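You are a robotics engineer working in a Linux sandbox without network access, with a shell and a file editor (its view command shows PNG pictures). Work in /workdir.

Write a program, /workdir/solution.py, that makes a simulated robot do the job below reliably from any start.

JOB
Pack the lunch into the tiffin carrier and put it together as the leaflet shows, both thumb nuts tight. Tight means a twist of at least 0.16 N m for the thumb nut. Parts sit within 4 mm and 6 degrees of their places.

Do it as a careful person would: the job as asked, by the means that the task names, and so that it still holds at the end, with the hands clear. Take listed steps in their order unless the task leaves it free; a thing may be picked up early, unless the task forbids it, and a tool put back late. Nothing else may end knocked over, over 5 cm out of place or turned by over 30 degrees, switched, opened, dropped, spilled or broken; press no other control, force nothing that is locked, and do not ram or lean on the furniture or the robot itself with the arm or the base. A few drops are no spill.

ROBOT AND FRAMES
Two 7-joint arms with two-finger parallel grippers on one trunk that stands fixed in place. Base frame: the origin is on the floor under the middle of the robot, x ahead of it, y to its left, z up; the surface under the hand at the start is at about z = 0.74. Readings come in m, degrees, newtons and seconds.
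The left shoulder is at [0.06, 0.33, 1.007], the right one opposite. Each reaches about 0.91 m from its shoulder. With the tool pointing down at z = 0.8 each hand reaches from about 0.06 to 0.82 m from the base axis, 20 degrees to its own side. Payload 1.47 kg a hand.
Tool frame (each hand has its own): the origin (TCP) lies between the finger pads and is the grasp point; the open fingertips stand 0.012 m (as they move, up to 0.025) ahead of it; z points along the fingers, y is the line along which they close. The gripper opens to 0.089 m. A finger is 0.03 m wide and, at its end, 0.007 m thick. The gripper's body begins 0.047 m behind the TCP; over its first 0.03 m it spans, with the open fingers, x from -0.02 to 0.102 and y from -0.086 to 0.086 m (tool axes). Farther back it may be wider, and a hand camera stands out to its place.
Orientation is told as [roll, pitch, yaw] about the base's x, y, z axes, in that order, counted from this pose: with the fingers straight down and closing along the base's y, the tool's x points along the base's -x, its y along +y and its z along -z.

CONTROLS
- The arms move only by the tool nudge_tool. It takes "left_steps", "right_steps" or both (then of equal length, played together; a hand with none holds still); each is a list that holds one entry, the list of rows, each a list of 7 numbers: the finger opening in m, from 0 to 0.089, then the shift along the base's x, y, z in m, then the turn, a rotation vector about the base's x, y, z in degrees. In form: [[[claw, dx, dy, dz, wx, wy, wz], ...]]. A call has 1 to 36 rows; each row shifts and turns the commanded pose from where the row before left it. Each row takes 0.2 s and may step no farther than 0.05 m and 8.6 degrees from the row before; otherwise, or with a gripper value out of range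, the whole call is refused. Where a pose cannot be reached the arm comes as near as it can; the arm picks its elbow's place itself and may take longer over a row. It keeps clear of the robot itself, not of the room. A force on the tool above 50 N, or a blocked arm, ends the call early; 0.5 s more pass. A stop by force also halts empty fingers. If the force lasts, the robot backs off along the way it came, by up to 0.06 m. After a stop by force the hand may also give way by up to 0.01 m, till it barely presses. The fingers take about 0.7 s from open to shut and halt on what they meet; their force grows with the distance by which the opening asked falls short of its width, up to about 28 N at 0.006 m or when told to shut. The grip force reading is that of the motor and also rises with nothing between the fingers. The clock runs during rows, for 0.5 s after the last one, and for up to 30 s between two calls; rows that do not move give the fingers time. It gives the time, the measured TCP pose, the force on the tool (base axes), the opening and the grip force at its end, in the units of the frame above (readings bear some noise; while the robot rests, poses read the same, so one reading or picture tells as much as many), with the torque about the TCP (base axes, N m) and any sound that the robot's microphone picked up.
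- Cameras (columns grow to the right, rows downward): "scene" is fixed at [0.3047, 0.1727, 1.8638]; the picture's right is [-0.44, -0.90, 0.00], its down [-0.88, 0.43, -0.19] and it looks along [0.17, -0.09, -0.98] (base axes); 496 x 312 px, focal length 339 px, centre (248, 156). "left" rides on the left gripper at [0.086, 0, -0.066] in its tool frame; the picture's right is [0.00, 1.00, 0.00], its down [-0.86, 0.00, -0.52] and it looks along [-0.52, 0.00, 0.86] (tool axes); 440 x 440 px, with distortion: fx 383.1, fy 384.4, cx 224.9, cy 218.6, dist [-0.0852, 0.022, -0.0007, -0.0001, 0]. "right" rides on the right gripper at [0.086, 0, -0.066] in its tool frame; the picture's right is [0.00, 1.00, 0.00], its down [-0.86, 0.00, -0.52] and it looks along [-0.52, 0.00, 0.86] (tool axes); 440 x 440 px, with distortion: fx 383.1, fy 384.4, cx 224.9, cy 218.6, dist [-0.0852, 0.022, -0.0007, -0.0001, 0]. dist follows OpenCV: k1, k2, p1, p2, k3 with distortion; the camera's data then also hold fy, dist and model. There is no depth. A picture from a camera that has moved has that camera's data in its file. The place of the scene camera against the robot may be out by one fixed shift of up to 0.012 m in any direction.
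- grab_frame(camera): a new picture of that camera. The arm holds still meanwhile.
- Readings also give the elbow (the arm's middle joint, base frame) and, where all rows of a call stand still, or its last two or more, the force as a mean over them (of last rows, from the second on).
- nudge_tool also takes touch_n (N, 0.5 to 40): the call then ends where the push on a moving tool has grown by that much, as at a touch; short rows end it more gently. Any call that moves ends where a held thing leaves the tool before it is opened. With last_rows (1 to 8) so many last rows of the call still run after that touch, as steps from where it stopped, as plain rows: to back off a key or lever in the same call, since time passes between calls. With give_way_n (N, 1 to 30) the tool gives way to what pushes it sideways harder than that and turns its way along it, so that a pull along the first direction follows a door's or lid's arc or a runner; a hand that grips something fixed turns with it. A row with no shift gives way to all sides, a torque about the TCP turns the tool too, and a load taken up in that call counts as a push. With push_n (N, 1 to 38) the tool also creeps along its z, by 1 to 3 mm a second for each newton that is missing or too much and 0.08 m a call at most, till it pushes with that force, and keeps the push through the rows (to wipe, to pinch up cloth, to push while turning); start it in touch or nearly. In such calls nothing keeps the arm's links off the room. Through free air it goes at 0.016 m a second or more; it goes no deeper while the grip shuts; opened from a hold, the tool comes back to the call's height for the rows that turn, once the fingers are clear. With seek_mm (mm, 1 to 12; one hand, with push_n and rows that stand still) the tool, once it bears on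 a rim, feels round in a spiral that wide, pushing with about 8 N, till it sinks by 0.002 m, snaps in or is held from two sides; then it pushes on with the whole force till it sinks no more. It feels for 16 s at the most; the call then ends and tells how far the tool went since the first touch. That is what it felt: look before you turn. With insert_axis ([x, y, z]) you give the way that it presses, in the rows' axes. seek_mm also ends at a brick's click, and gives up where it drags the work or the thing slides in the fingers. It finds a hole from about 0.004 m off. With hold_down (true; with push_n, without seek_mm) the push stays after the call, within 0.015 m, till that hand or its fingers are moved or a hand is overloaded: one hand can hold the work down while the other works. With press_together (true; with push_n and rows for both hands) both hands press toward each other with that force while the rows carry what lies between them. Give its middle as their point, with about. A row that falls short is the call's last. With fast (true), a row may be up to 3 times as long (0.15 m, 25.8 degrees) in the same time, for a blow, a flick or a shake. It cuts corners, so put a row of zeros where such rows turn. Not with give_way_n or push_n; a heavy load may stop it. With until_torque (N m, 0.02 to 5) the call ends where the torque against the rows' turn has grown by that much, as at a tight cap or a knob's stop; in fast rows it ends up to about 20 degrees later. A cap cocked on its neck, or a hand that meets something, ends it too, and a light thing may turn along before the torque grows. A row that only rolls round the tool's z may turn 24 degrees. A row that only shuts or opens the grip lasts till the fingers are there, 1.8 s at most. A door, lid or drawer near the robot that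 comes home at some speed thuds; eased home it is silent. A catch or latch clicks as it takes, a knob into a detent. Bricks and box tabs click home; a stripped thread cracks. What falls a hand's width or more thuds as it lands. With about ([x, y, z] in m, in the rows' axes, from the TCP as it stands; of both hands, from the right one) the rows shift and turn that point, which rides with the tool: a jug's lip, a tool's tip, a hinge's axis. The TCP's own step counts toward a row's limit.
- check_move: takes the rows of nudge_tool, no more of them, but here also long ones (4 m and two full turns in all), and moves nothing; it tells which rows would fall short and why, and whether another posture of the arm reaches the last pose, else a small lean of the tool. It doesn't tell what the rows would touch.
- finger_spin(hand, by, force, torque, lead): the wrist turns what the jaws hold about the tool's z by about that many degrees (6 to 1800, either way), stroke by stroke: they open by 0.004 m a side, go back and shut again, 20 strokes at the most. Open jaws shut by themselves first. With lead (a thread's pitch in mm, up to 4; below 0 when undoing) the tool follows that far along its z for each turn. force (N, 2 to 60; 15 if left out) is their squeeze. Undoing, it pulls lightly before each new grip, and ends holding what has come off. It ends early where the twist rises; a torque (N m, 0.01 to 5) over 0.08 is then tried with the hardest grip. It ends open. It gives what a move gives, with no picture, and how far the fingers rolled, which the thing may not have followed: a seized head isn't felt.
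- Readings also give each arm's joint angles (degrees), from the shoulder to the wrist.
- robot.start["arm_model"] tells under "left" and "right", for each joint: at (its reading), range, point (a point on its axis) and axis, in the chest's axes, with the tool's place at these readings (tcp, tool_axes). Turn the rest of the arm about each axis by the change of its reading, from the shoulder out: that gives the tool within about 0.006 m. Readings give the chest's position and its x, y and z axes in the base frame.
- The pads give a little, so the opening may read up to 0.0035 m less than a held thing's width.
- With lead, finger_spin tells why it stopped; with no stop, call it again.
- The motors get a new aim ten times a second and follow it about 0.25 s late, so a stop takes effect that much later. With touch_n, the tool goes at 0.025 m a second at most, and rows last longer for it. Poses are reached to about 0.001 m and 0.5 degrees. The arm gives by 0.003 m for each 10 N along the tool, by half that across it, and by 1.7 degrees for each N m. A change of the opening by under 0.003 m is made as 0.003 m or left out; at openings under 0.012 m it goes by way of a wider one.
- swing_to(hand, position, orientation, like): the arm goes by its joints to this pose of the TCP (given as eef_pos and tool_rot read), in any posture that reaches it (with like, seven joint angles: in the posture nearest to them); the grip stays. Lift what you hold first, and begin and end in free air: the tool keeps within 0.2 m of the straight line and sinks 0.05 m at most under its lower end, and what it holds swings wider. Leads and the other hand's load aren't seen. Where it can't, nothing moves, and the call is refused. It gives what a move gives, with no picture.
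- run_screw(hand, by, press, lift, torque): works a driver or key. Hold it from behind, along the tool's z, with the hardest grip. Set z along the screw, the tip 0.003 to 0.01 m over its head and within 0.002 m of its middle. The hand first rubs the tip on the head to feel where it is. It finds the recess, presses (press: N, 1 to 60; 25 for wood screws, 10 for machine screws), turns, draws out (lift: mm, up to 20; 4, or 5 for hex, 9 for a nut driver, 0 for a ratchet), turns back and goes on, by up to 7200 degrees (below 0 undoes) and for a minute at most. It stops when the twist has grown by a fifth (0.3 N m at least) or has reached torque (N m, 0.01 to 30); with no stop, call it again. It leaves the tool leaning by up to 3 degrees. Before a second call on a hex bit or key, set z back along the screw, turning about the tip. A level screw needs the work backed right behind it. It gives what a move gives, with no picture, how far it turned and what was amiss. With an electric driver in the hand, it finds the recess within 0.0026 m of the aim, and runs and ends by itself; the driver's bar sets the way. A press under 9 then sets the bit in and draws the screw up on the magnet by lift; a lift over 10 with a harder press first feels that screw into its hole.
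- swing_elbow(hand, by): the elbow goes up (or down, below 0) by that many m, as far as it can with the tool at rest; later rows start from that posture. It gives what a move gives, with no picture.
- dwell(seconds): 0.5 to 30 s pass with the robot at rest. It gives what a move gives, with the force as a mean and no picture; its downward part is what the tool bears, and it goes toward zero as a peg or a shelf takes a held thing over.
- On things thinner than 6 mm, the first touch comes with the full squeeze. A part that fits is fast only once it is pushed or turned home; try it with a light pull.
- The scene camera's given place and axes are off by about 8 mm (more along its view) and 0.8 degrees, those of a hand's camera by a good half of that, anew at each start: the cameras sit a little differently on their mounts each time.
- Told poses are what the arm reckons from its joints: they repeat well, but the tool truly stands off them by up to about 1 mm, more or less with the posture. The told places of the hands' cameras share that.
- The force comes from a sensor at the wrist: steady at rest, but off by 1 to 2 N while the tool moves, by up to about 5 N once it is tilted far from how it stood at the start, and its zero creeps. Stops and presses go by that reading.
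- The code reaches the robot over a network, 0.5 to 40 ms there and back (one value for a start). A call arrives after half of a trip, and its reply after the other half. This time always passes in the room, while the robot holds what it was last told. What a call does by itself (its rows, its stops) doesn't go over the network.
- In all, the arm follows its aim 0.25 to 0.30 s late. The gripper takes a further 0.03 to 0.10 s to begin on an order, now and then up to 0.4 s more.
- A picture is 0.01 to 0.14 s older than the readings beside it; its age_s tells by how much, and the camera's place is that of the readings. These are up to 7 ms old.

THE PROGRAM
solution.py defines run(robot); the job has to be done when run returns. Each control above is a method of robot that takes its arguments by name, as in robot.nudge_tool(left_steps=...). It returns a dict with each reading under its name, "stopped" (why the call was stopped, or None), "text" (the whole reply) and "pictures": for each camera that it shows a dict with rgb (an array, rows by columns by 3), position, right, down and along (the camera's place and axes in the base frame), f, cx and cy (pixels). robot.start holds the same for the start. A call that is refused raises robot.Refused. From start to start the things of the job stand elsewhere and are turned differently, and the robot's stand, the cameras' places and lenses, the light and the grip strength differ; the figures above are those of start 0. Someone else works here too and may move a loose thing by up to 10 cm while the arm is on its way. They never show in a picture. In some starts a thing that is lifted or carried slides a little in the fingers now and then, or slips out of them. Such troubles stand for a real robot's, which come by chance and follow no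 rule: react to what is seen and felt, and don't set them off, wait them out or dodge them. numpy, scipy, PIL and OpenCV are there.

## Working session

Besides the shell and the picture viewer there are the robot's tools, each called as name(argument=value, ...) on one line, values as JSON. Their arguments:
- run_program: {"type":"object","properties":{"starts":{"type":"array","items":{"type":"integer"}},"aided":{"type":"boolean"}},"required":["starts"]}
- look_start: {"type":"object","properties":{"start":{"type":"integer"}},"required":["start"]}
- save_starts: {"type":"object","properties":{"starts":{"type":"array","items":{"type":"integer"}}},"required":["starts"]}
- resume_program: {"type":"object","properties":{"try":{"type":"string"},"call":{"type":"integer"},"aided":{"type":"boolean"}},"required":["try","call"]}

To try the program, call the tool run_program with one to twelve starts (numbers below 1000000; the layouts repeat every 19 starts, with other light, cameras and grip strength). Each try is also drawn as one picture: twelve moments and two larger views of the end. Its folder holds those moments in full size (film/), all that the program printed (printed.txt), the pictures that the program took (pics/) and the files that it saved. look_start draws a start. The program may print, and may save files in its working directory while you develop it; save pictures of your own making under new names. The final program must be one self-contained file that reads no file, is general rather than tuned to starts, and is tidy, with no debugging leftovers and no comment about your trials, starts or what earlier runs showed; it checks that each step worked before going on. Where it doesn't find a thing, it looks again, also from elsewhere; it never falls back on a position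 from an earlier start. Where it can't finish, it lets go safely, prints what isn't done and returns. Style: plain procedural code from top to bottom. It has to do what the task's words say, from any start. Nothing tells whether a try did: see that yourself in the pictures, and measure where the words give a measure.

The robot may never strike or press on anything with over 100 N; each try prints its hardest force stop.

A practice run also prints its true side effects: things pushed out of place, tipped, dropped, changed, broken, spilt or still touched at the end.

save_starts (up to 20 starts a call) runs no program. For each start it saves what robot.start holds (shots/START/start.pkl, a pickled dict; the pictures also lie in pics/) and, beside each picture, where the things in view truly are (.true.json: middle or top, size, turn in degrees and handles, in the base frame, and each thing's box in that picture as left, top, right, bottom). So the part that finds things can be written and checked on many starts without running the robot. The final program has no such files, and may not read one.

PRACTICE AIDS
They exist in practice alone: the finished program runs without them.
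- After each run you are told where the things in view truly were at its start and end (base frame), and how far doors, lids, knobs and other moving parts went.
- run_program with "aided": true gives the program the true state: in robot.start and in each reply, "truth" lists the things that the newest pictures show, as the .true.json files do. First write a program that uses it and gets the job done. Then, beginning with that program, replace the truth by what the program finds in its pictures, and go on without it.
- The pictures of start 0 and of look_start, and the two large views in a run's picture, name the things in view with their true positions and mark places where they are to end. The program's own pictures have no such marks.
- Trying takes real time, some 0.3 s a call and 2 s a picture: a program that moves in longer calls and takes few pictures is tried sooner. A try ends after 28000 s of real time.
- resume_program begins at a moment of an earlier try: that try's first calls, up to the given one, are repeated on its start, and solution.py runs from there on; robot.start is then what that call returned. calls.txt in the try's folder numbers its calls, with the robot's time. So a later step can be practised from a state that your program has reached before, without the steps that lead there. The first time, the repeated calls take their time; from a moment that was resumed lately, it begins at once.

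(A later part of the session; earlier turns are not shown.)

```bash
cd /workdir && cat src/z_debug.py && cat mk.sh && cat src/a_base.py
```

```text
# ======== debug wrapper (development only)
import pickle, time, traceback
NAMES={'tiffin frame':'frame','green tier':'green tier','yellow tier':'yellow tier','pink tier':'pink tier','sticky rice parcel':'parcel','dressing pot':'red pot','peanut pot':'blue pot','noodle salad helping':'noodles','tiffin lid':'lid','carrying handle':'handle','thumb nut':'nut'}
LOG=[]; TAG=['']; NCALL=[0]
_print=print; OUT=open('dbg.txt','w')
def say(*a): _print('%4d %4.0fs'%(NCALL[0],STATE['reading']['time_s']),*a,file=OUT,flush=True)
def print(*a): say('**',*a); _print(NCALL[0],str(a[0])[:70] if len(a)<2 else ' '.join(a)[:110])
def versus(name,pose):
    ts=[t for l in LOG[-3:][::-1] for t in l['truth'] or [] if NAMES.get(t['name'])==sort_of(name)]
    if not ts: return 'at %s y%.0f t%.0f'%(middle(name,pose).round(3),heading_of(pose[:3,0]),tilt_of(pose))
    c=middle(name,pose); t=min(ts,key=lambda t:round(length(c-t['centre']),2))
    return 'at %s err %s y%.1f t%.0f/%d'%(c.round(3),((c-t['centre'])*1000).round(1),0 if kind_of(name) in ROUND else (heading_of(pose[:3,0])-t['yaw']+90)%180-90,tilt_of(pose),t['tilt'])
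_command=command
def command(name,**a):
    NCALL[0]+=1
    try: s=_command(name,**a)
    except Setback: NCALL[0]-=1; say('  refused',name,a); raise
    if s and not ('touch_n' in a and 'changed by as' in s): say('  stop',name,s[:150])
    if name=='finger_spin': h=a['hand']; say('  spin',STATE['reading'].get('fingers rolled'),STATE['reading'][h+'_eef_pos'],STATE['reading'][h+'_moment'],STATE['reading'][h+'_ft_force'])
    return s
def take_picture(hand):
    play(hand,[np.zeros(6)]); NCALL[0]+=1
    r=STATE['robot'].grab_frame(camera=hand); pic=dict(r['pictures'][hand]); view=make_view(hand,pic,tool_pose(hand),gap(hand))
    cv2.imwrite('d%03d.png'%len(LOG),pic.pop('rgb')[...,::-1])
    LOG.append(dict(tag=TAG[0],hand=hand,pic=pic,tool=tool_pose(hand),gap=gap(hand),truth=r.get('truth'),call=NCALL[0],state=pickle.dumps(({k:v for k,v in STATE.items() if k not in('robot','reading','fixtures')},PLACES))))
    return view
def wrap(fname,after=None,tag=None):
    f=globals()[fname]
    def g(*a,**k):
        old=TAG[0]
        if tag: TAG[0]=tag(*a)
        try: r=f(*a,**k)
        finally: TAG[0]=old
        if after: after(r,*a)
        return r
    globals()[fname]=g
def keep(label):
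    pickle.dump(({k:v for k,v in STATE.items() if k not in('robot','reading')},PLACES),open('state_%04d.pkl'%NCALL[0],'wb')); pickle.dump(LOG,open('log.pkl','wb')); say('==',label)
def stock(r,*a):
    for n,p in PLACES.items():
        if n in STATE['packed']: continue
        ts=[t for l in LOG[-40:] for t in l['truth'] or [] if NAMES.get(t['name'])==sort_of(n)]
        if ts:
            t=min(ts,key=lambda t:length(middle(n,p)-t['centre'])); e=middle(n,p)-t['centre']
            if length(e)>0.003 or abs(tilt_of(p)-t['tilt'])>5: say('  survey',n,(e*1000).round(),round(tilt_of(p)),t['tilt'])
    say('  wall %.3f'%STATE['wall'],'missing',[n for n in SEARCH_ORDER if n not in PLACES])
wrap('survey',tag=lambda *a:'survey'); wrap('calibrate',tag=lambda *a:'cal')
wrap('fit_mount',lambda r,h,*a:say('mount',h,(STATE['mount'][h]*np.r_[[1000]*3,[1]*5]).round(2),'%.2f'%r))
wrap('find_loose_parts',stock)
wrap('look_at',lambda r,h,n:say('look',h,n,versus(n,PLACES[n])),lambda h,n:'look '+n)
wrap('measure_carrier',lambda r,h:say('carrier',h,len(LOG),PLACES['frame'][:3,3].round(4),'%.2f'%heading_of(PLACES['frame'][:3,0]),'m%.2f/%.2f'%(match('frame',r,PLACES['frame']),edge_score(r,PLACES['frame'],carrier_edges((),.11),1.)),versus('frame',PLACES['frame']).split('err')[-1]),lambda h:'carrier')
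wrap('take',lambda r,hold,v:say('take',hold['hand'],hold['name'],hold['use'],r,'c%.2f'%hold['cost'],versus(hold['name'],hold['part']),'gap',gap(hold['hand']),STATE['reading'][hold['hand']+'_grip_force']),lambda hold,v:'hover '+hold['name'])
_measure_hold=measure_hold
def measure_hold(hold):
    TAG[0]='held '+hold['name']; g=hold['grip']; r=_measure_hold(hold); d=inverse(g)@hold['grip']; p=LOG[-1]['tool']@inverse(hold['grip']); dp=inverse(LOG[-1]['tool']@inverse(g))@p
    say('held',len(LOG)-1,'moved',(dp[:3,3]*1000).round(1),Rotation.from_matrix(dp[:3,:3]).as_rotvec(degrees=True).round(1),'m%.2f'%edge_score([r],p,HELD_EDGES.get(kind_of(hold['name']),RIM),1.),versus(hold['name'],p).split('err')[-1]); return r
_edge_score=edge_score
def edge_score(*a): STATE['dbg']=_edge_score(*a); return STATE['dbg']
wrap('lower',lambda r,h,d,*a:say('  lower %.1f left %.1f'%(d*1000,r*1000),'z',STATE['reading'][h+'_eef_pos'][2],STATE['reading'][h+'_ft_force'],STATE['reading'][h+'_moment']))
wrap('carrier_seen',lambda r,h,v:say('  seen %.2f'%r))
wrap('put_down',lambda r,hold,g:say('put',hold['name'],g[:3,3].round(3)))
_confirm=confirm; _fit_edges=fit_edges
def fit_edges(*a): STATE['dbgp']=_fit_edges(*a); return STATE['dbgp']
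def confirm(n,s,h):
    try: _confirm(n,s,h)
    finally: m=inverse(PLACES['frame']@s)@STATE['dbgp']; say('confirm',n,'m%.2f'%STATE['dbg'],'fit',(m[:3,3]*1e3).round(1),'%.0f t%.0f'%(heading_of(m[:3,0]),tilt_of(m)),'seat',versus(n,PLACES['frame']@s).split('err')[-1])
_persist=persist
def persist(step,*a):
    if RESUME and (step.__name__!='install' or a[0] in STATE['packed']) and step.__name__ not in RESUME[1:]: return
    keep(step.__name__+str(a)); return _persist(step,*a)
RESUME=None
_run=run
def run(robot):
    t0=time.time()
    if RESUME:
        s,p=pickle.loads(RESUME[0]); STATE.update(s); PLACES.update(p)
    try: _run(robot)
    except Exception: say(traceback.format_exc()); _print(traceback.format_exc()[-300:])
    finally: keep('end %.0f s real, %.0f s cpu'%(time.time()-t0,time.process_time()))
#!/bin/bash
cd /workdir; cat src/a_base.py src/b_camera.py src/c_edges.py src/d_find.py src/e_look.py src/f_handle.py src/g_job.py "$@" > solution.py; python -m py_compile solution.py && wc -l solution.py
"""Packs the lunch into the tiffin carrier and assembles it in the order of the leaflet.

Poses are 4x4 matrices in the base frame. A part's own frame has its origin in the middle of its
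underside, z up and x along the line of the rods (for food: along the direction that the jaws do not close in).
"""
import itertools

import cv2
import numpy as np
from scipy.signal import fftconvolve
from scipy.spatial.transform import Rotation

HANDS = ("left", "right")
SIDE = {"left": 1, "right": -1}
ACROSS = {"left": 0.17, "right": 0.28}  # how far a hand may cross to the side of the other one, which is parked there
SHOULDER = {hand: np.array([0.06, 0.33 * SIDE[hand], 1.007]) for hand in HANDS}
TABLE = 0.74
BOARD_THICKNESS = 0.01
TRAVEL_HEIGHT = 1.0
IDLE_OPENING = 0.089
CAMERA = np.array([0.086, 0.0, -0.066])
SIGHT = np.array([-0.42, 0.0, 0.907])
ROD_OFFSET = 0.077
ROD_TOP = 0.1965
UP = np.array([0.0, 0.0, 1.0])
SEATS = {  # the parts in the leaflet's order, with the height of each one's underside over that of the frame
    "green tier": 0.005, "parcel 1": 0.012, "parcel 2": 0.012, "yellow tier": 0.053, "red pot": 0.06, "blue pot": 0.06,
    "pink tier": 0.101, "noodles": 0.108, "lid": 0.147, "handle": 0.143, "nut 1": 0.183, "nut 2": 0.183}

STATE = {"opening": {}, "mount": {hand: np.zeros(8) for hand in HANDS}, "gains": {hand: np.ones(3) for hand in HANDS},
         "packed": {}, "surveys": 0, "boards": [], "wall": -0.475, "fixtures": np.zeros((0, 3))}
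PLACES = {}


class Setback(Exception):
    """A step did not work; the caller may try it again."""


# ---------------------------------------------------------------- geometry

def shift(x=0.0, y=0.0, z=0.0):
    pose = np.eye(4)
    pose[:3, 3] = x, y, z
    return pose


def turn(x=0.0, y=0.0, z=0.0):
    """Pose turned by a rotation vector in degrees."""
    pose = np.eye(4)
    pose[:3, :3] = cv2.Rodrigues(np.radians([x, y, z]))[0]
    return pose


def varied(pose, change):
    return pose @ shift(*change[:3]) @ turn(*change[3:])


def tool(point, heading, lean=0.0):
    """Tool pose with the camera on the side `heading`; `lean` points the fingers to that side."""
    return shift(*point) @ turn(z=heading) @ turn(x=180) @ turn(y=lean)


def apply(pose, points):
    return points @ pose[:3, :3].T + pose[:3, 3]


def inverse(pose):
    return np.linalg.inv(pose)


def heading_of(vector):
    return np.degrees(np.arctan2(vector[1], vector[0]))


def tilt_of(pose):
    return np.degrees(np.arccos(np.clip(pose[2, 2], -1, 1)))


def rotation_between(start, end):
    return Rotation.from_matrix(end[:3, :3] @ start[:3, :3].T).as_rotvec(degrees=True)


def length(vector):
    return np.linalg.norm(vector, axis=-1)


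def ring(radius, z, count=24, x=0.0):
    angle = np.arange(count) * 2 * np.pi / count
    return np.c_[x + radius * np.cos(angle), radius * np.sin(angle), np.full(count, z)]


def corners(box):
    return np.array(list(itertools.product(*np.reshape(box, (3, 2)))))


def rectangle(size, z=0.0):
    return np.array([(x * size[0] / 2, y * size[1] / 2, z) for x, y in ((1, 1), (1, -1), (-1, -1), (-1, 1))])


# ---------------------------------------------------------------- shapes

def stacked(*layers):
    return np.vstack(layers)


def both_ends(points):
    return np.vstack([points + (ROD_OFFSET, 0, 0), points - (ROD_OFFSET, 0, 0)])


SHAPES = {
    "frame": stacked(ring(0.061, 0.0, 48), both_ends(ring(0.01, 0.005, 8)),
                     *[both_ends(ring(0.003, z, 4)) for z in np.linspace(0.01, ROD_TOP, 24)]),
    "tier": stacked(*[ring(0.062, z, 64) for z in (0.0, 0.018, 0.035, 0.052)], both_ends(ring(0.009, 0.041, 8))),
    "parcel": stacked(*[corners([-0.019, 0.019, -0.026, 0.026, 0, 0.028]) * (a, b, 1) for a in (0, 1) for b in (0, 0.5, 1)]),
    "pot": stacked(ring(0.02, 0.0), ring(0.021, 0.023), ring(0.021, 0.031)),
    "noodles": stacked(*[ring(0.0265, z) * (1.66, 1, 1) for z in (0.0, 0.015, 0.03)]),
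    "lid": stacked(ring(0.057, 0.0), ring(0.0622, 0.009, 48), ring(0.04, 0.014), ring(0.0104, 0.029, 8)),
    "handle": stacked(*[both_ends(ring(0.009, z, 8)) for z in (0.0, 0.02, 0.04)],
                      *[corners([x, x, -0.008, 0.008, 0.04, 0.076 if abs(x) < 0.045 else 0.04]) for x in np.arange(-0.07, 0.071, 0.01)]),
    "nut": stacked(ring(0.007, 0.0, 16), ring(0.012, 0.0045), ring(0.012, 0.014)),
}


def kind_of(name):
    return next(word for word in name.split() if word in SHAPES)


def sort_of(name):
    return name.rstrip(" 12")


def middle(name, pose):
    return apply(pose, SHAPES[kind_of(name)][:, 2].max() / 2 * UP)


def cloud_of(name):
    return apply(PLACES[name], SHAPES[kind_of(name)])


def top_part():
    """The uppermost round part of the carrier as it stands."""
    return ["frame", *[name for name in STATE["packed"] if kind_of(name) in ("tier", "lid")]][-1]


def fingertip(opening):
    """How far the fingertips stand ahead of the TCP."""
    return 0.025 - 0.013 * (opening / 0.089) ** 3.1


def finger_boxes(opening):
    tip, inner = fingertip(opening), opening / 2
    layers = [(0.015, 0.007, tip - 0.010, tip), (0.015, 0.014, tip - 0.036, tip - 0.010),
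              (0.015, 0.03, tip - 0.06, tip - 0.036), (0.01, 0.05, -0.1, tip - 0.06)]
    return [[-x, x, *sorted((side * inner, side * (inner + y))), back, front] for x, y, back, front in layers for side in (1, -1)]


def gripper_boxes(opening):
    """Boxes (x from, x to, y from, y to, z from, z to) round fingers, body, camera, its strut and the wrist."""
    return np.array(finger_boxes(opening) + [
        [-0.025, 0.025, -0.052, 0.052, -0.08, -0.045], [-0.056, 0.038, -0.052, 0.052, -0.15, -0.078],
        [0.073, 0.109, -0.013, 0.013, -0.095, -0.059], [0.037, 0.085, -0.006, 0.006, -0.125, -0.085],
        [-0.05, 0.05, -0.05, 0.05, -0.3, -0.15]])


# ---------------------------------------------------------------- room to move in

def table_height(points, margin=0.0):
    """Height of the table or board at each point, with the boards grown by a margin."""
    height = np.full(len(points), TABLE)
    for pose, size in STATE["boards"]:
        local = apply(inverse(pose), points)[:, :2]
        height[(np.abs(local) < size / 2 + margin).all(axis=1)] = TABLE + BOARD_THICKNESS
    return height


def ground_height(points, margin=0.0):
    """Height of what bears a thing at each point: the table, a board or the carrier's top."""
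    height = table_height(points, margin)
    if STATE["packed"]:
        top = PLACES[top_part()]
        height[length(points[:, :2] - top[:2, 3]) < 0.062] = top[2, 3] + (0.013 if top_part() == "lid" else 0.007)
    return height


def obstacles(*ignored):
    return np.vstack([cloud_of(name) for name in PLACES if name not in ignored] + [STATE["fixtures"]])


def clearance(pose, opening, cloud):
    """Distance from the gripper to the nearest point of a cloud, 0.03 at the most."""
    local = apply(inverse(pose), cloud)
    local = local[(np.abs(local[:, :2]) < 0.14).all(axis=1) & (local[:, 2] < 0.055)][:, None]
    boxes = gripper_boxes(opening)
    return length(np.maximum(np.maximum(boxes[:, ::2] - local, local - boxes[:, 1::2]), 0)).min(initial=0.03)


def posture(hand, pose):
    """Joint angles with the arm in an upright plane, and the distance from shoulder to wrist."""
    upper, fore = 0.2977, 0.3512
    z = pose[:3, 2]
    flange = pose[:3, 3] - 0.247 * z - SHOULDER[hand]
    azimuth = np.arctan2(flange[1], flange[0])
    outward = np.array([np.cos(azimuth), np.sin(azimuth), 0])
    across = np.cross([-outward[1], outward[0], 0], z)
    across = -across / length(across)
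    wrist = flange - 0.076 * across
    span = length(wrist)
    bend = np.arccos(np.clip((span ** 2 - upper ** 2 - fore ** 2) / (2 * upper * fore), -1, 1))
    shoulder = np.arctan2(wrist @ outward, wrist[2]) - np.arctan2(fore * np.sin(bend), upper + fore * np.cos(bend)) - np.radians(10.16)
    elbow = bend + np.radians(22.93)
    pitch = np.arctan2(z @ outward, z[2]) % (2 * np.pi) - shoulder - elbow
    roll = np.arctan2(np.cross(across, pose[:3, 0]) @ z, across @ pose[:3, 0])
    return np.degrees([-SIDE[hand] * azimuth, shoulder, 0, elbow, 0, pitch, -SIDE[hand] * roll]), span


def reachable(hand, pose):
    """True if the arm gets there neither stretched nor folded, clear of the other arm and with its elbow off the wall."""
    if (SIDE[hand] * apply(pose, np.array([(0, 0, 0), (0.05, 0, -0.07), (0, 0, -0.25)]))[:, 1]).min() < -ACROSS[hand]:
        return False
    joints, span = posture(hand, pose)
    elbow_out = -0.295 * np.sin(np.radians(joints[1])) * np.sin(np.radians(joints[0]))
    elbow_room = min(0.15, -0.455 - STATE["wall"]) if hand == "right" else 0.15
    return 0.25 < span < 0.638 and joints[1] > -55 and elbow_out < elbow_room and joints[3] < 172 and abs(joints[6]) < 160


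# ---------------------------------------------------------------- moving

def command(name, **arguments):
    robot = STATE["robot"]
    try:
        STATE["reading"] = getattr(robot, name)(**arguments)
    except robot.Refused as refusal:
        raise Setback(f"{name} was refused: {refusal}")
    return STATE["reading"]["stopped"]


def tool_pose(hand):
    reading = STATE["reading"]
    pose = shift(*reading[hand + "_eef_pos"])
    pose[:3, :3] = Rotation.from_euler("xyz", reading[hand + "_tool_rot"], degrees=True).as_matrix()
    return pose @ turn(y=180)


def gap(hand):
    return STATE["reading"][hand + "_finger_gap"]


def play(hand, steps, **options):
    """Runs steps (shift and turn) with the hand's present opening; tells why they stopped, if they did."""
    rows = [[float(value) for value in (STATE["opening"][hand], *step)] for step in steps]
    for first in range(0, len(rows), 36):
        stopped = command("nudge_tool", **{hand + "_steps": [rows[first:first + 36]]}, **options)
        if stopped:
            return stopped
    return None


def set_opening(hand, opening):
    STATE["opening"][hand] = opening
    play(hand, [np.zeros(6)] * 2)


def move(hand, goal, step=0.035, **options):
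    """Straight move that ends at rest."""
    now = tool_pose(hand)
    change = np.r_[goal[:3, 3] - now[:3, 3], rotation_between(now, goal)]
    count = int(max(1, np.ceil(length(change[:3]) / step), np.ceil(length(change[3:]) / 7)))
    return play(hand, [change / count] * count + [np.zeros(6)], **options)


def settle(hand, goal):
    """Moves to a pose as exactly as the arm can."""
    for _ in range(4):
        if move(hand, goal, step=0.02):
            raise Setback(f"the {hand} hand met something")
        play(hand, [np.zeros(6)])
        if length(tool_pose(hand)[:3, 3] - goal[:3, 3]) < 0.0004 and length(rotation_between(tool_pose(hand), goal)) < 0.25:
            return


def swing(hand, goal):
    angles = Rotation.from_matrix((goal @ turn(y=180))[:3, :3]).as_euler("xyz", degrees=True)
    stopped = command("swing_to", hand=hand, position=goal[:3, 3].tolist(), orientation=angles.tolist(),
                      like=posture(hand, goal)[0].tolist())
    if length(tool_pose(hand)[:3, 3] - goal[:3, 3]) > 0.01:
        raise Setback(f"the {hand} arm did not arrive: {stopped}")


def above(hand, pose, height):
    """The pose raised to a height, and moved toward the shoulder or away from it if the arm needs that."""
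    raised = shift(z=max(0.0, height - pose[2, 3])) @ pose
    outward = (raised[:3, 3] - SHOULDER[hand]) * (1, 1, 0)
    options = (shift(*(way * outward / length(outward))) @ raised for way in sorted(np.arange(-30, 31) * 0.005, key=abs))
    return next((option for option in options if reachable(hand, option)), raised)


def rise(hand, height=TRAVEL_HEIGHT):
    for level in (tool_pose(hand)[2, 3] + 0.04, tool_pose(hand)[2, 3] + 0.12, height):
        if tool_pose(hand)[2, 3] < height - 0.005:
            move(hand, above(hand, tool_pose(hand), min(level, height)))


def park_pose(hand):
    return tool((0.36, 0.5, 1.08), 30) if hand == "left" else tool((0.33, max(STATE["wall"] + 0.125, -0.43), 1.12), 0)


def park(hand):
    if length(tool_pose(hand)[:3, 3] - park_pose(hand)[:3, 3]) > 0.015:
        rise(hand)
        swing(hand, park_pose(hand))


def other(hand):
    return HANDS[hand == "left"]


def travel(hand, goal, height=TRAVEL_HEIGHT):
    """Goes up, across over everything on the table, and down to the goal."""
    park(other(hand))
    rise(hand, height)
    swing(hand, above(hand, goal, height))
    if goal[2, 3] < height and move(hand, goal):
        raise Setback(f"the {hand} hand met something on its way down")


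def view_poses(hand, target, count, distances=(), leans=(0, 15, 30, 45), first=0):
    """Reachable tool poses that show the target unhidden from well spread directions."""
    cloud = obstacles()
    screens = cloud[length(cloud - target) > 0.03] - target
    options = []
    for heading, lean in itertools.product(range(first, first + 360, 20), leans):
        pose = tool((0, 0, 0), heading, lean)
        ray, eye = pose[:3, :3] @ SIGHT, pose[:3, :3] @ CAMERA
        lowest = max(0.16, (TRAVEL_HEIGHT + 0.001 + eye[2] - target[2]) / -ray[2])
        hidden = ((screens @ ray < 0) & (length(np.cross(screens, ray)) < 0.012)).sum() > 2
        for distance in distances or (lowest,):
            pose = tool(target - ray * distance - eye, heading, lean)
            inside = SIDE[hand] * (pose[1, 3] - 0.25 * pose[1, 2]) < max(SIDE[hand] * target[1] + 0.03, 0.33)
            if inside and reachable(hand, pose) and clearance(pose, IDLE_OPENING, cloud) > 0.025:
                joints = posture(hand, pose)[0]
                effort = lean / 200 + abs(joints[6]) / 900 + hidden
                options.append((pose, np.r_[ray, 0.2 * pose[:3, 0], 4 * distance * bool(distances)], effort, joints[6]))
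    if len(options) < count:
        raise Setback(f"the {hand} camera cannot be brought to see {target.round(2)}")
    pairs = itertools.combinations(options, 2)
    chosen = list(max(pairs, key=lambda pair: min(0.7, length(pair[0][1] - pair[1][1])) - pair[0][2] - pair[1][2]))
    while len(chosen) < count:
        chosen.append(max(options, key=lambda option: min(length(option[1] - c[1]) for c in chosen) - option[2]))
    chosen.sort(key=lambda option: option[3] * (1 if STATE["reading"][hand + "_joint angles"][6] < 0 else -1))
    return [option[0] for option in chosen]
```

```bash
cd /workdir && cat src/e_look.py src/f_handle.py
```

```text
# ---------------------------------------------------------------- looking round

SURVEY = {  # places of the camera over the table: x, y, heading, lean
    "left": ((0.55, 0.5, 19, 10), (0.55, 0.31, -2, 10), (0.55, 0.12, -23, 10), (0.72, 0.12, -18, 26), (0.72, 0.31, -2, 26), (0.72, 0.5, 14, 26)),
    "right": ((0.58, 0.02, 34, 5), (0.58, -0.15, 19, 5), (0.52, -0.24, 90, 5), (0.56, -0.3, 3, 10),
              (0.72, -0.3, 3, 26), (0.72, -0.13, 17, 26), (0.72, 0.04, 29, 26))}
SEARCH_ORDER = ("green tier", "pink tier", "yellow tier", "lid", "frame", "handle", "noodles",
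                "parcel 1", "parcel 2", "blue pot", "red pot", "nut 1", "nut 2")


def pictures_from(hand, poses):
    views = []
    for pose in poses:
        travel(hand, pose)
        views.append(take_picture(hand))
    return views


def survey():
    """Pictures of the whole table, from a little elsewhere each time."""
    offset = 0.015 * ((STATE["surveys"] + 1) % 3 - 1)
    STATE["surveys"] += 1
    return [view for hand in HANDS for view in pictures_from(
        hand, [tool((x + offset, y + offset, 1.17), heading, lean) @ shift(*-CAMERA) for x, y, heading, lean in SURVEY[hand]])]


def calibrate(hand, views):
    """Measures how a hand's camera sits, on a tier or the lid that stands level and handy."""
    grid, options = ground_grid(*TABLE_AREA), []
    for name in ("green tier", "yellow tier", "pink tier", "lid"):
        for x, y, likeness in likely_spots(name, views, grid, TABLE + 0.005)[:3]:
            inner, outer = (ground_height(np.array([[x, y, 0]]), margin)[0] for margin in (-0.02, 0.075))
            awkward = abs(length(SHOULDER[hand][:2] - (x, y)) - 0.48) + 0.3 * (inner != outer) + (SIDE[hand] * y < 0)
            if likeness > (0.55 if name == "lid" else 0.85):
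                options.append((awkward - 2 * min(likeness, 0.9), name, x, y, inner))
    for _, name, *spot in sorted(options)[:3]:
        pose, edges = shift(*spot), EDGES["lid"] if name == "lid" else RIM
        poses = view_poses(hand, apply(pose, edges[:, :3].mean(axis=0)), 8, (0.18, 0.36), (-10, 5, 20, 35, 45))
        close = pictures_from(hand, poses)
        showing = [view for view in views if len(visible_edges(view, pose, edges)[0]) > 0.7 * len(edges)]
        if fit_mount(hand, close + showing, pose, edges) > 0.55:
            return
        STATE["mount"][hand] = np.zeros(8)
    raise Setback(f"the {hand} camera could not be measured")


def look_closer(name, views):
    """Takes near views of the spots that look most like a part; tells whether it was found at one."""
    for x, y, _ in [spot for spot in likely_spots(name, views, ground_grid(*TABLE_AREA), TABLE + 0.005) if vacant(spot, name)][:3]:
        hand, spot = HANDS[int(y < 0.05)], np.array([x, y, TABLE + 0.02])
        try:
            if locate(name, pictures_from(hand, view_poses(hand, spot, 2)), area_round(spot, 0.08)):
                return True
        except Setback as setback:
            print(f"No near view: {setback}.")
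    return False


def find_loose_parts(views):
    """Finds afresh all that is not packed; a part may also have dropped onto the carrier."""
    loose = [name for name in SEARCH_ORDER if name not in STATE["packed"] and (name != "frame" or not STATE["packed"])]
    last_seen = {name: PLACES.pop(name) for name in loose if name in PLACES}
    for name in loose:
        if not locate(name, views, TABLE_AREA) and STATE["packed"]:
            centre = PLACES["frame"][:3, 3]
            locate(name, views, area_round(centre, 0.09), ground_height(centre[None])[0])
    for name in loose:
        if name not in PLACES and not look_closer(name, views) and name in last_seen:
            PLACES[name] = last_seen[name]


def explore():
    views = survey()
    for hand in HANDS:
        balance_colours(hand, [view for view in views if view["hand"] == hand])
    map_table(views)
    for x, y, _ in likely_spots("frame", views, ground_grid(*TABLE_AREA), TABLE + 0.005)[:1]:
        STATE["fixtures"] = stacked(STATE["fixtures"], *[ring(ROD_OFFSET, z, 24, x) + (0, y, TABLE) for z in np.linspace(0, ROD_TOP, 12)])
    for hand in HANDS:
        if not STATE["mount"][hand].any():
            calibrate(hand, [view for view in views if view["hand"] == hand])
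    views = [aimed(view) for view in views]
    map_table(views)
    find_loose_parts(views)
    missing = [name for name in SEARCH_ORDER if name not in PLACES]
    if missing:
        raise Setback("not found: " + ", ".join(missing))


def look_at(hand, name):
    """Finds a loose part from close by; returns the views."""
    centre = middle(name, PLACES[name])
    views = pictures_from(hand, view_poses(hand, centre, 3 if name == "frame" else 2))
    if not locate(name, views, area_round(centre, 0.14), ground_height(centre[None])[0]):
        raise Setback(f"the {name} is not where it was")
    return views


def place_carrier(pose):
    PLACES["frame"] = pose
    PLACES.update({name: pose @ seat for name, seat in STATE["packed"].items()})


def find_carrier(views, area):
    """Finds the carrier where it was, else in an area by its uppermost part; tells whether it was found."""
    def fitted(start):
        pose = fit_edges(views, start, edges_of("frame"), LEVEL, (12, 8, 6, 4, 3, 2.5))
        return match("frame", views, pose), pose if pose[:3, 0] @ PLACES["frame"][:3, 0] > 0 else pose @ turn(z=180)
    fits, level = [fitted(PLACES["frame"])], PLACES["frame"][2, 3]
    if fits[0][0] < 0.6:
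        mark = "handle" if "handle" in STATE["packed"] else top_part()
        for x, y, _ in likely_spots(mark, views, ground_grid(*area), level + SEATS.get(mark, 0.005))[:2]:
            fits.append(fitted(best_heading("frame", views, np.array([x, y, table_height(np.array([[x, y, 0]]))[0]]))))
    score, pose = max(fits, key=lambda fit: fit[0])
    if score > 0.42:
        place_carrier(pose)
    return score > 0.42


def measure_carrier(hand):
    """Measures where the rods stand, as this hand sees them; returns the views."""
    for _ in range(3):
        before = PLACES["frame"][:3, 3]
        views = pictures_from(hand, view_poses(hand, before + 0.15 * UP, 3, (0.23,), (-10, 0, 10)))
        if not find_carrier(views, area_round(before, 0.15)):
            break
        if length(PLACES["frame"][:3, 3] - before) < 0.03:
            place_carrier(fit_edges(views, PLACES["frame"], carrier_edges((), 0.11), LEVEL / 3, (3, 2.5, 2)))
            return views
    raise Setback("the carrier is not where it was")


# ---------------------------------------------------------------- taking and putting down

def wall_spot(angle, heading):
    return 0.0595 * np.cos(np.radians(angle)), 0.0595 * np.sin(np.radians(angle)), 0.045, heading


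GRIPS = {  # spots held (x, y, z, heading; the part's axes), how far behind them the TCP stands, width, squeeze
    "frame": (((ROD_OFFSET, 0, 0.1845, 90), (ROD_OFFSET, 0, 0.1845, -90)), 0.0, 0.006, 0.006),
    "tier": ((wall_spot(63, -27), wall_spot(-63, 27)), 0.014, 0.006, 0.006),
    "parcel": (((0, 0, 0.016, 0),), 0.016, 0.052, 0.003), "noodles": (((0, 0, 0.015, 0),), 0.014, 0.053, 0.003),
    "pot": (((0, 0, 0.025, 0),), 0.0155, 0.042, 0.003), "lid": (((0, 0, 0.023, 0),), 0.015, 0.021, 0.021),
    "handle": (((0, 0, 0.0683, 0),), 0.014, 0.0155, 0.0155), "nut": (((0, 0, 0.009, 0),), 0.02, 0.024, 0.024)}
SLANTS = {  # leans and rolls of the tool with which a part can go straight into the carrier
    "noodles": ((8, 0),), "handle": ((0, 0), (0, 12), (0, -12), (0, 24), (0, -24))}
PLAY = {  # how a held part may shift and turn, in the tool's axes
    "tier": (0.0007, 0.0005, 0.002, 0.7, 1.5, 1.5), "handle": (0.0005, 0.0005, 0.002, 1, 1, 0.5),
    "lid": (0.001, 0.0005, 0.002, 1, 2, 0), "nut": (0.0007, 0.0005, 0.001, 0.7, 2, 0)}
TIPPING_LEAN = 45


def spare_room(name):
    return 0.012 if kind_of(name) == "nut" else 0.018


def grasps(name):
    """Ways to hold a part as it lies: its pose (turned where it is symmetric), the tool's, the width, the use and a cost."""
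    kind, pose = kind_of(name), PLACES[name]
    spots, depth, width, _ = GRIPS[kind]

    def grasp(base, spot, lean, roll):
        return base @ tool(spot[:3], spot[3], lean) @ turn(x=roll) @ shift(np.clip(lean / 30, -1, 1) * 0.006 * (kind == "nut"), 0, -depth)
    if tilt_of(pose) > 45:
        first = heading_of(-pose[:3, 2]) if tilt_of(pose) < 135 else heading_of(pose[:3, 0])
        for heading, lean in itertools.product((0,) if tilt_of(pose) < 135 else range(0, 360, 30 if kind in ROUND else 180), (TIPPING_LEAN, 0, 15, -15)):
            hold = grasp(shift(*middle(name, pose)), (0, 0, 0, first + heading), lean, 0)
            yield pose, hold, np.ptp(cloud_of(name) @ hold[:3, 1]), "tip" if lean == TIPPING_LEAN else "turn", float(lean != TIPPING_LEAN)
        return
    for angle, spot in itertools.product(range(0, 360, 15 if kind in ROUND else 180), spots):
        part = pose @ turn(z=angle)
        for lean, roll in SLANTS.get(kind, ((0, 0),)):
            yield part, grasp(part, spot, lean, roll), width, "fit", abs(roll) / 60
        for lean in (15, -15, 30):
            yield part, grasp(part, spot, lean, 0), width, "move", 0.3 + abs(lean) / 100
        for lean in (0, 15, -15, 30) * (kind == "parcel"):
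            yield part, grasp(part, (*spot[:3], 90), lean, 0), 0.038, "move", 0.4 + abs(lean) / 100


def sinking(pose, opening):
    """How far the fingertips would reach under the height that they have to keep over the ground."""
    tips = np.vstack([apply(pose, corners(box)) for width in (opening, opening - 0.012) for box in finger_boxes(max(width, 0))[:2]])
    return (ground_height(tips, 0.003) + 0.0015 - tips[:, 2]).max()


def approach(hand, pose):
    """The way down to a pose: from travel height, by a place to look from, and along the fingers at last."""
    near = pose @ shift(z=-0.03)
    hover = above(hand, near, near[2, 3] + 0.055)
    return [above(hand, hover, TRAVEL_HEIGHT), hover, near, pose]


def effort(hand, pose, opening, cloud):
    """What it costs to go to a pose; infinite if the arm cannot or the gripper would touch something."""
    if not (reachable(hand, pose) and reachable(hand, pose @ shift(z=-0.03))):
        return np.inf
    way = approach(hand, pose)
    room = min(clearance(start + share * (end - start), opening, cloud) for start, end in zip(way, way[1:]) for share in (0.33, 0.67, 1))
    joints, span = posture(hand, pose)
    if room < 0.004 or not reachable(hand, way[0]):
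        return np.inf
    return 30 * max(0, 0.016 - room) + abs(joints[6]) / 900 + 3 * max(0, span - 0.58) + 2 * length((way[0] - pose)[:2, 3])


def holds(name, hands):
    """The feasible ways to take a part, cheapest first."""
    cloud, options = obstacles(name), []
    for part, pose, width, use, cost in grasps(name):
        lift = max(0.0, sinking(pose, width + spare_room(name)))
        pose = shift(z=lift) @ pose
        for hand in hands if lift < 0.0045 else ():
            options.append({"name": name, "hand": hand, "part": part, "grip": inverse(part) @ pose, "width": width, "use": use,
                            "cost": cost + 60 * lift + effort(hand, pose, width + spare_room(name), cloud)})
    return sorted([option for option in options if option["cost"] < np.inf], key=lambda option: option["cost"])


def holding(hand):
    return gap(hand) > STATE["opening"][hand] + 0.0005 and STATE["reading"][hand + "_grip_force"] > 1.2


def check_hold(hold):
    if not holding(hold["hand"]) or abs(gap(hold["hand"]) - hold["width"] + 0.001) > 0.004:
        raise Setback(f"the {hold['name']} is not held as it should be")


def carry_height(hold):
    """Height of the TCP at which the held part passes over the rods, or the frame over all the rest."""
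    under = (hold["part"] @ hold["grip"])[2, 3] - apply(hold["part"], SHAPES[kind_of(hold["name"])])[:, 2].min()
    return max(TRAVEL_HEIGHT, under + (0.84 if hold["name"] == "frame" else PLACES["frame"][2, 3] + ROD_TOP + 0.012))


def take(hold, views):
    """Takes a part after a last look from just above it; gives up, and tells so, if the part has moved."""
    name, hand = hold["name"], hold["hand"]
    opening = hold["width"] + spare_room(name)
    travel(hand, approach(hand, hold["part"] @ hold["grip"])[1])
    views = prepared(name, views + [take_picture(hand)], middle(name, hold["part"]))
    if tilt_of(hold["part"]) < 0.1:
        pose = fit_edges(views, hold["part"], edges_of(name), LEVEL / 3, (6, 4, 3, 2.5))
    else:
        pose = fit_edges(views, hold["part"], edges_of(name), FREE / 3, (6, 4, 3, 2.5))
    if match(name, views[-1:], pose) < 0.3:
        return False
    hold["part"] = PLACES[name] = pose
    *_, near, grasp = approach(hand, pose @ hold["grip"])
    set_opening(hand, opening)
    if move(hand, near, step=0.005, touch_n=6) or move(hand, grasp, step=0.003, touch_n=4):
        raise Setback(f"the fingers met something at the {name}")
    settle(hand, grasp)
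    hold["grip"] = inverse(pose) @ tool_pose(hand)
    set_opening(hand, hold["width"] + 0.003)
    set_opening(hand, max(0.0, hold["width"] - GRIPS[kind_of(name)][3]))
    STATE["hold"] = hold
    check_hold(hold)
    rise(hand, carry_height(hold))
    check_hold(hold)
    return True


def measure_hold(hold):
    """Sees how the part sits in the fingers now, since it may slide there; returns the view."""
    kind = kind_of(hold["name"])
    check_hold(hold)
    view = take_picture(hold["hand"])
    if kind in HELD_EDGES and tilt_of(hold["part"]) < 45:
        start, edges, axes = view["tool"] @ inverse(hold["grip"]), HELD_EDGES[kind], shift(z=GRIPS[kind][0][0][2])
        axes[:3, :3] = hold["grip"][:3, :3]
        fits = [(fit_edges([view], shift(z=-drop) @ start, edges, np.array(PLAY[kind]), (14, 9, 6, 4, 3), axes), drop) for drop in (0, 0.004, 0.008)]
        score, pose = max(((edge_score([view], pose, edges, 1.0) - 8 * drop, pose) for pose, drop in fits), key=lambda fit: fit[0])
        if score > 0.4:
            hold["grip"] = inverse(pose) @ view["tool"]
    return view


def let_go(hold, goal):
    """Opens the fingers a little and draws them off the part."""
    hand = hold["hand"]
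    PLACES[hold["name"]] = goal
    set_opening(hand, hold["width"] + (0.006 if kind_of(hold["name"]) in ("parcel", "pot") else 0.011))
    play(hand, [np.zeros(6)] * 2)
    STATE["hold"] = None
    move(hand, tool_pose(hand) @ shift(z=-0.03), step=0.01)
    rise(hand)
    set_opening(hand, IDLE_OPENING)


def lower(hand, distance, force=2.5):
    """Goes down until a touch; returns the distance that was left."""
    end = shift(z=-distance) @ tool_pose(hand)
    for left, step in ((0.008, 0.004), (0.0, 0.001)):
        drop = tool_pose(hand)[2, 3] - end[2, 3] - left
        count = int(np.ceil(drop / step))
        if count > 0 and play(hand, [np.r_[0, 0, -drop / count, 0, 0, 0]] * count + [np.zeros(6)], touch_n=force):
            break
    return tool_pose(hand)[2, 3] - end[2, 3]


def put_down(hold, goal):
    hand = hold["hand"]
    travel(hand, approach(hand, goal @ hold["grip"])[1], carry_height(hold))
    measure_hold(hold)
    settle(hand, shift(z=0.025) @ goal @ hold["grip"])
    if lower(hand, 0.025 if kind_of(hold["name"]) in TINTS else 0.028) > 0.018:
        raise Setback(f"the {hold['name']} came down on something")
    let_go(hold, goal)


def level_spots(radius):
    """Spots on the boards, between them and on to the wall where a thing of some radius stands level."""
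    outline = np.vstack([apply(pose, rectangle(size)) for pose, size in STATE["boards"]])[:, :2]
    at_wall = [(x, STATE["wall"]) for x, _ in outline[np.argsort(outline[:, 1])[:2]]]
    hull = cv2.convexHull(np.vstack([outline, at_wall]).astype(np.float32))
    grid = ground_grid(*TABLE_AREA)[::8, ::8].reshape(-1, 2)
    spots = np.array([(x, y, 0) for x, y in grid.tolist() if cv2.pointPolygonTest(hull, (x, y), True) > radius])
    spots[:, 2] = ground_height(spots, radius)
    return spots[spots[:, 2] == ground_height(spots, -radius)]


def distance_to(spots, cloud):
    return length(spots[:, None, :2] - cloud[:, :2]).min(axis=1)


def free_rest(hold, keep_clear):
    """A pose in which to set a held part down with room round it: level, or tipped up if it has fallen over."""
    name, hand = hold["name"], hold["hand"]
    radius = length(SHAPES[kind_of(name)][:, :2]).max()
    cloud, spots = obstacles(name), level_spots(min(radius, 0.04) + 0.012)
    room = np.minimum(distance_to(spots, cloud) - radius, distance_to(spots, keep_clear) - max(0.13, radius + 0.09))
    reach = {side: length((spots - SHOULDER[side])[:, :2]) for side in HANDS}
    cost = 8 * np.maximum(0, 0.06 - room) + np.abs(reach[hand] - 0.52) + np.maximum(0, reach[other(hand)] - 0.66) / 2
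    attitude = turn(z=-heading_of((hold["part"] @ hold["grip"])[:3, 0])) @ hold["part"] if hold["use"] in ("tip", "turn") else np.eye(4)
    attitude = turn(y=TIPPING_LEAN + 30) @ attitude if hold["use"] == "tip" else attitude
    for spot in spots[np.argsort(cost + 9 * (room < 0.012))][:min(80, (room >= 0.012).sum())]:
        options = []
        for angle in (0,) if hold["use"] == "turn" else range(0, 360, 30):
            goal = resting(name, spot, turn(z=heading_of(spot - SHOULDER[hand]) + angle) @ attitude)
            goal = shift(z=max(0.0, sinking(goal @ hold["grip"], hold["width"] + 0.012))) @ goal
            options.append((effort(hand, goal @ hold["grip"], hold["width"] + 0.012, cloud), angle, goal))
        if min(options)[0] < np.inf:
            return min(options)[2]
    return None
```

```bash
cd /workdir && for s in 3 4 6; do echo "== $s"; grep -n "install('nut 1'" runs/017_start$s/dbg.txt | head -1; awk '/install\(.nut 1/{f=1} f' runs/017_start$s/dbg.txt | head -48 | cut -c1-190; done
```

```text
== 3
107: 818 1043s == install('nut 1',)
 818 1043s == install('nut 1',)
 827 1052s carrier right 139 [0.4163 0.1188 0.74  ] 99.94 m0.47/0.40  [ 0.3 -0.2  0.2] y-1.1 t0/0
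 833 1060s look right nut 1 at [ 0.261 -0.22   0.747] err [0.3 0.1 0. ] y0.0 t0/0
 853 1089s take right nut 1 move True c0.87 at [ 0.261 -0.22   0.747] err [0.3 0.  0. ] y0.0 t0/0 gap 0.0239 25.2
 857 1095s held 142 moved [-0.1  0.  -0.8] [-0.   0.1 -0. ] m0.82  [ 0.5  0.6 -1.3] y0.0 t0/0
 867 1106s   lower 28.0 left 1.0 z 0.7802 [-0.6, 0.8, 0.9] [-0.1, -0.09, -0.01]
 874 1115s put nut 1 [ 0.512 -0.078  0.75 ]
 883 1126s carrier right 146 [0.4172 0.119  0.74  ] 100.60 m0.55/0.39  [ 1.2 -0.   0.2] y-0.4 t0/0
 889 1131s look right nut 1 at [ 0.512 -0.077  0.757] err [0.5 0.6 0. ] y0.0 t0/0
 909 1156s take right nut 1 fit True c0.00 at [ 0.513 -0.078  0.757] err [0.6 0.5 0. ] y0.0 t0/0 gap 0.0239 24.8
 912 1158s held 149 moved [ 0.5 -0.4 -0. ] [-0.  -1.2 -0. ] m0.94  [-0.   0.9  0.2] y0.0 t1/0
 912 1158s   seen 0.80
 922 1168s   lower 10.5 left 3.2 z 0.9628 [-0.6, 0.9, -1.2] [0.01, -0.02, 0.02]
 925 1170s held 150 moved [0.2 0.3 0.3] [-0.  -0.1  0. ] m0.94  [0.2 0.8 0.2] y0.0 t0/1
 935 1180s   lower 10.5 left 4.1 z 0.9639 [-0.9, 0.5, -0.5] [-0.02, 0.02, 0.02]
 938 1182s held 151 moved [ 0.   0.1 -0.1] [-0.  -0.1  0. ] m0.92  [ 0.3  0.5 -0.4] y0.0 t0/1
 948 1192s   lower 10.5 left -0.5 z 0.9588 [0.2, 0.2, -0.9] [-0.02, 0.01, 0.01]
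 949 1193s   lower 4.0 left 3.1 z 0.9579 [0.0, 0.4, -0.9] [-0.03, -0.02, 0.02]
 959 1263s   spin 1050.0 [0.4307, 0.0427, 0.9564] [-0.03, -0.06, 0.01] [-0.4, 0.1, -0.4]
 960 1323s   spin 900.0 [0.4299, 0.0409, 0.9546] [-0.03, -0.04, 0.02] [-0.2, 0.1, 0.1]
 961 1395s   stop finger_spin the grip shut on nothing
 961 1395s   spin 422.0 [0.4274, 0.0429, 0.9519] [-0.01, -0.07, 0.01] [-0.5, -0.1, 0.0]
 961 1395s ** Setback: the nut did not come tight: the grip shut on nothing.
1008 1442s   survey nut 2 [-121.  496. -178.] 101 0
1008 1442s   wall -0.530 missing []
1017 1460s ** Setback: the carrier is not where it was.
1062 1506s   survey nut 2 [ -35.  480. -179.] 5 0
1062 1506s   wall -0.530 missing []
1071 1525s ** Setback: the carrier is not where it was.
1116 1569s   survey nut 2 [ 207. -248. -172.] 95 0
1116 1569s   wall -0.532 missing []
1116 1569s ** Setback: the right camera cannot be brought to see [0.79 0.3  0.89].
1161 1626s   survey nut 2 [ 242.   14. -183.] 0 0
1161 1626s   wall -0.530 missing []
1161 1626s ** Setback: the right camera cannot be brought to see [0.79 0.3  0.89].
1161 1626s ** Not done (gave up after 5 attempts): nut 1, nut 2
1166 1642s == end 3053 s real, 80 s cpu
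== 4
137:1150 1454s == install('nut 1',)
1150 1454s == install('nut 1',)
1159 1465s carrier right 185 [0.5427 0.0826 0.74  ] 119.07 m0.56/0.56  [ 0.7 -0.4  0.2] y1.1 t0/0
1165 1472s look right nut 1 at [ 0.576 -0.43   0.747] err [-0.1 -0.9  0. ] y0.0 t0/0
1185 1496s take right nut 1 fit True c0.00 at [ 0.576 -0.43   0.747] err [-0.1 -0.8  0. ] y0.0 t0/0 gap 0.0235 22.1
1188 1498s held 188 moved [ 0.4 -0.4  1.2] [ 0.1 -1.6 -0. ] m0.94  [0.5 0.3 0.9] y0.0 t2/0
1188 1498s   seen 0.70
1198 1509s   lower 10.5 left 0.2 z 0.9591 [-0.5, 0.1, -0.5] [0.02, -0.11, -0.02]
1199 1510s   lower 4.9 left 3.7 z 0.9579 [-0.6, -0.1, -0.2] [0.04, -0.09, -0.02]
1209 1578s   spin 1060.0 [0.5793, 0.0152, 0.9581] [0.03, -0.1, -0.03] [-0.3, -0.4, -0.4]
1210 1646s   spin 1080.0 [0.5784, 0.0154, 0.9561] [0.01, -0.1, -0.03] [-0.4, -0.2, -0.1]
1211 1691s   stop finger_spin the grip shut on nothing
1211 1691s   spin 144.0 [0.572, 0.0165, 0.9561] [-0.01, -0.11, -0.03] [-0.4, -0.1, 0.0]
1211 1691s ** Setback: the nut did not come tight: the grip shut on nothing.
1257 1734s   survey nut 2 [  96.  519. -180.] 93 0
1257 1734s   wall -0.532 missing []
1267 1756s ** Setback: the carrier is not where it was.
1311 1799s   survey nut 2 [  80.  527. -175.] 99 0
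1311 1799s   wall -0.532 missing []
1321 1817s ** Setback: the carrier is not where it was.
1365 1857s   survey nut 2 [  79.  526. -176.] 99 0
1365 1857s   wall -0.532 missing []
1375 1875s ** Setback: the carrier is not where it was.
1419 1918s   survey nut 2 [  86.  533. -173.] 97 0
1419 1918s   wall -0.532 missing []
1429 1936s ** Setback: the carrier is not where it was.
1429 1936s ** Not done (gave up after 5 attempts): nut 1, nut 2
1434 1944s == end 3678 s real, 99 s cpu
== 6
129:1170 1478s == install('nut 1',)
1170 1478s == install('nut 1',)
1179 1487s carrier right 217 [0.5406 0.0348 0.74  ] 97.50 m0.58/0.44  [-0.4  0.8  0.2] y-0.5 t0/0
1185 1494s look right nut 1 at [ 0.458 -0.148  0.747] err [-0.   0.1  0. ] y0.0 t0/0
1205 1519s take right nut 1 fit True c0.01 at [ 0.458 -0.148  0.747] err [-0.4 -0.1  0. ] y0.0 t0/0 gap 0.024 23.8
1208 1521s held 220 moved [1.  0.  0.8] [ 0.1 -1.3 -0. ] m0.93  [ 0.1 -0.   1.1] y0.0 t1/0
1208 1521s   seen 0.80
1218 1531s   lower 10.5 left 4.4 z 0.963 [0.6, 0.1, -0.2] [-0.02, 0.02, -0.02]
1221 1533s held 221 moved [0.4 0.2 0.4] [-0.  -0.4  0. ] m0.92  [0.3 0.7 1. ] y0.0 t1/1
1231 1544s   lower 10.5 left -1.4 z 0.9573 [-0.6, -1.0, -1.5] [-0.01, 0.01, -0.03]
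1232 1545s   lower 3.8 left 3.8 z 0.9573 [-0.4, -0.3, 0.2] [-0.02, -0.02, -0.02]
1242 1614s   spin 1070.0 [0.5507, -0.0411, 0.956] [-0.01, 0.03, -0.03] [0.2, 0.0, 0.1]
1243 1683s   spin 1080.0 [0.5495, -0.0427, 0.9533] [0.01, 0.05, -0.04] [0.2, -0.2, 0.2]
1244 1707s   stop finger_spin the twist at the wrist rose to the torque asked for
1244 1707s   spin 96.0 [0.5507, -0.0401, 0.9537] [-0.04, 0.06, -0.03] [0.3, 0.1, 0.2]
1256 1720s confirm nut 1 m0.17 fit [   9.4  268.3 -183. ] 111 t0 seat  [-11.3 -41.6  -0. ] y0.0 t0/0
1256 1720s ** Setback: the carrier is not where it was.
1301 1768s   survey nut 1 [ 125.  547. -173.] 88 0
1301 1768s   wall -0.582 missing []
1301 1768s ** Setback: there is no way to take the nut 1.
1346 1823s   survey nut 1 [ 117.  618. -178.] 91 0
1346 1823s   survey nut 2 [ 117.  618. -178.] 91 0
1346 1823s   wall -0.582 missing []
1346 1823s ** Setback: there is no way to take the nut 1.
1391 1881s   survey nut 1 [ 1. -9. -6.] 97 90
1391 1881s   survey nut 2 [ 1. -9. -6.] 97 90
1391 1881s   wall -0.584 missing []
1391 1881s ** Setback: there is no way to take the nut 1.
1436 1932s   survey nut 2 [ 137.  582. -177.] 93 0
1436 1932s   wall -0.582 missing []
1436 1932s ** Setback: the right camera cannot be brought to see [0.64 0.16 0.89].
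1436 1932s ** Not done (gave up after 5 attempts): nut 1, nut 2
1441 1948s == end 3338 s real, 135 s cpu
```

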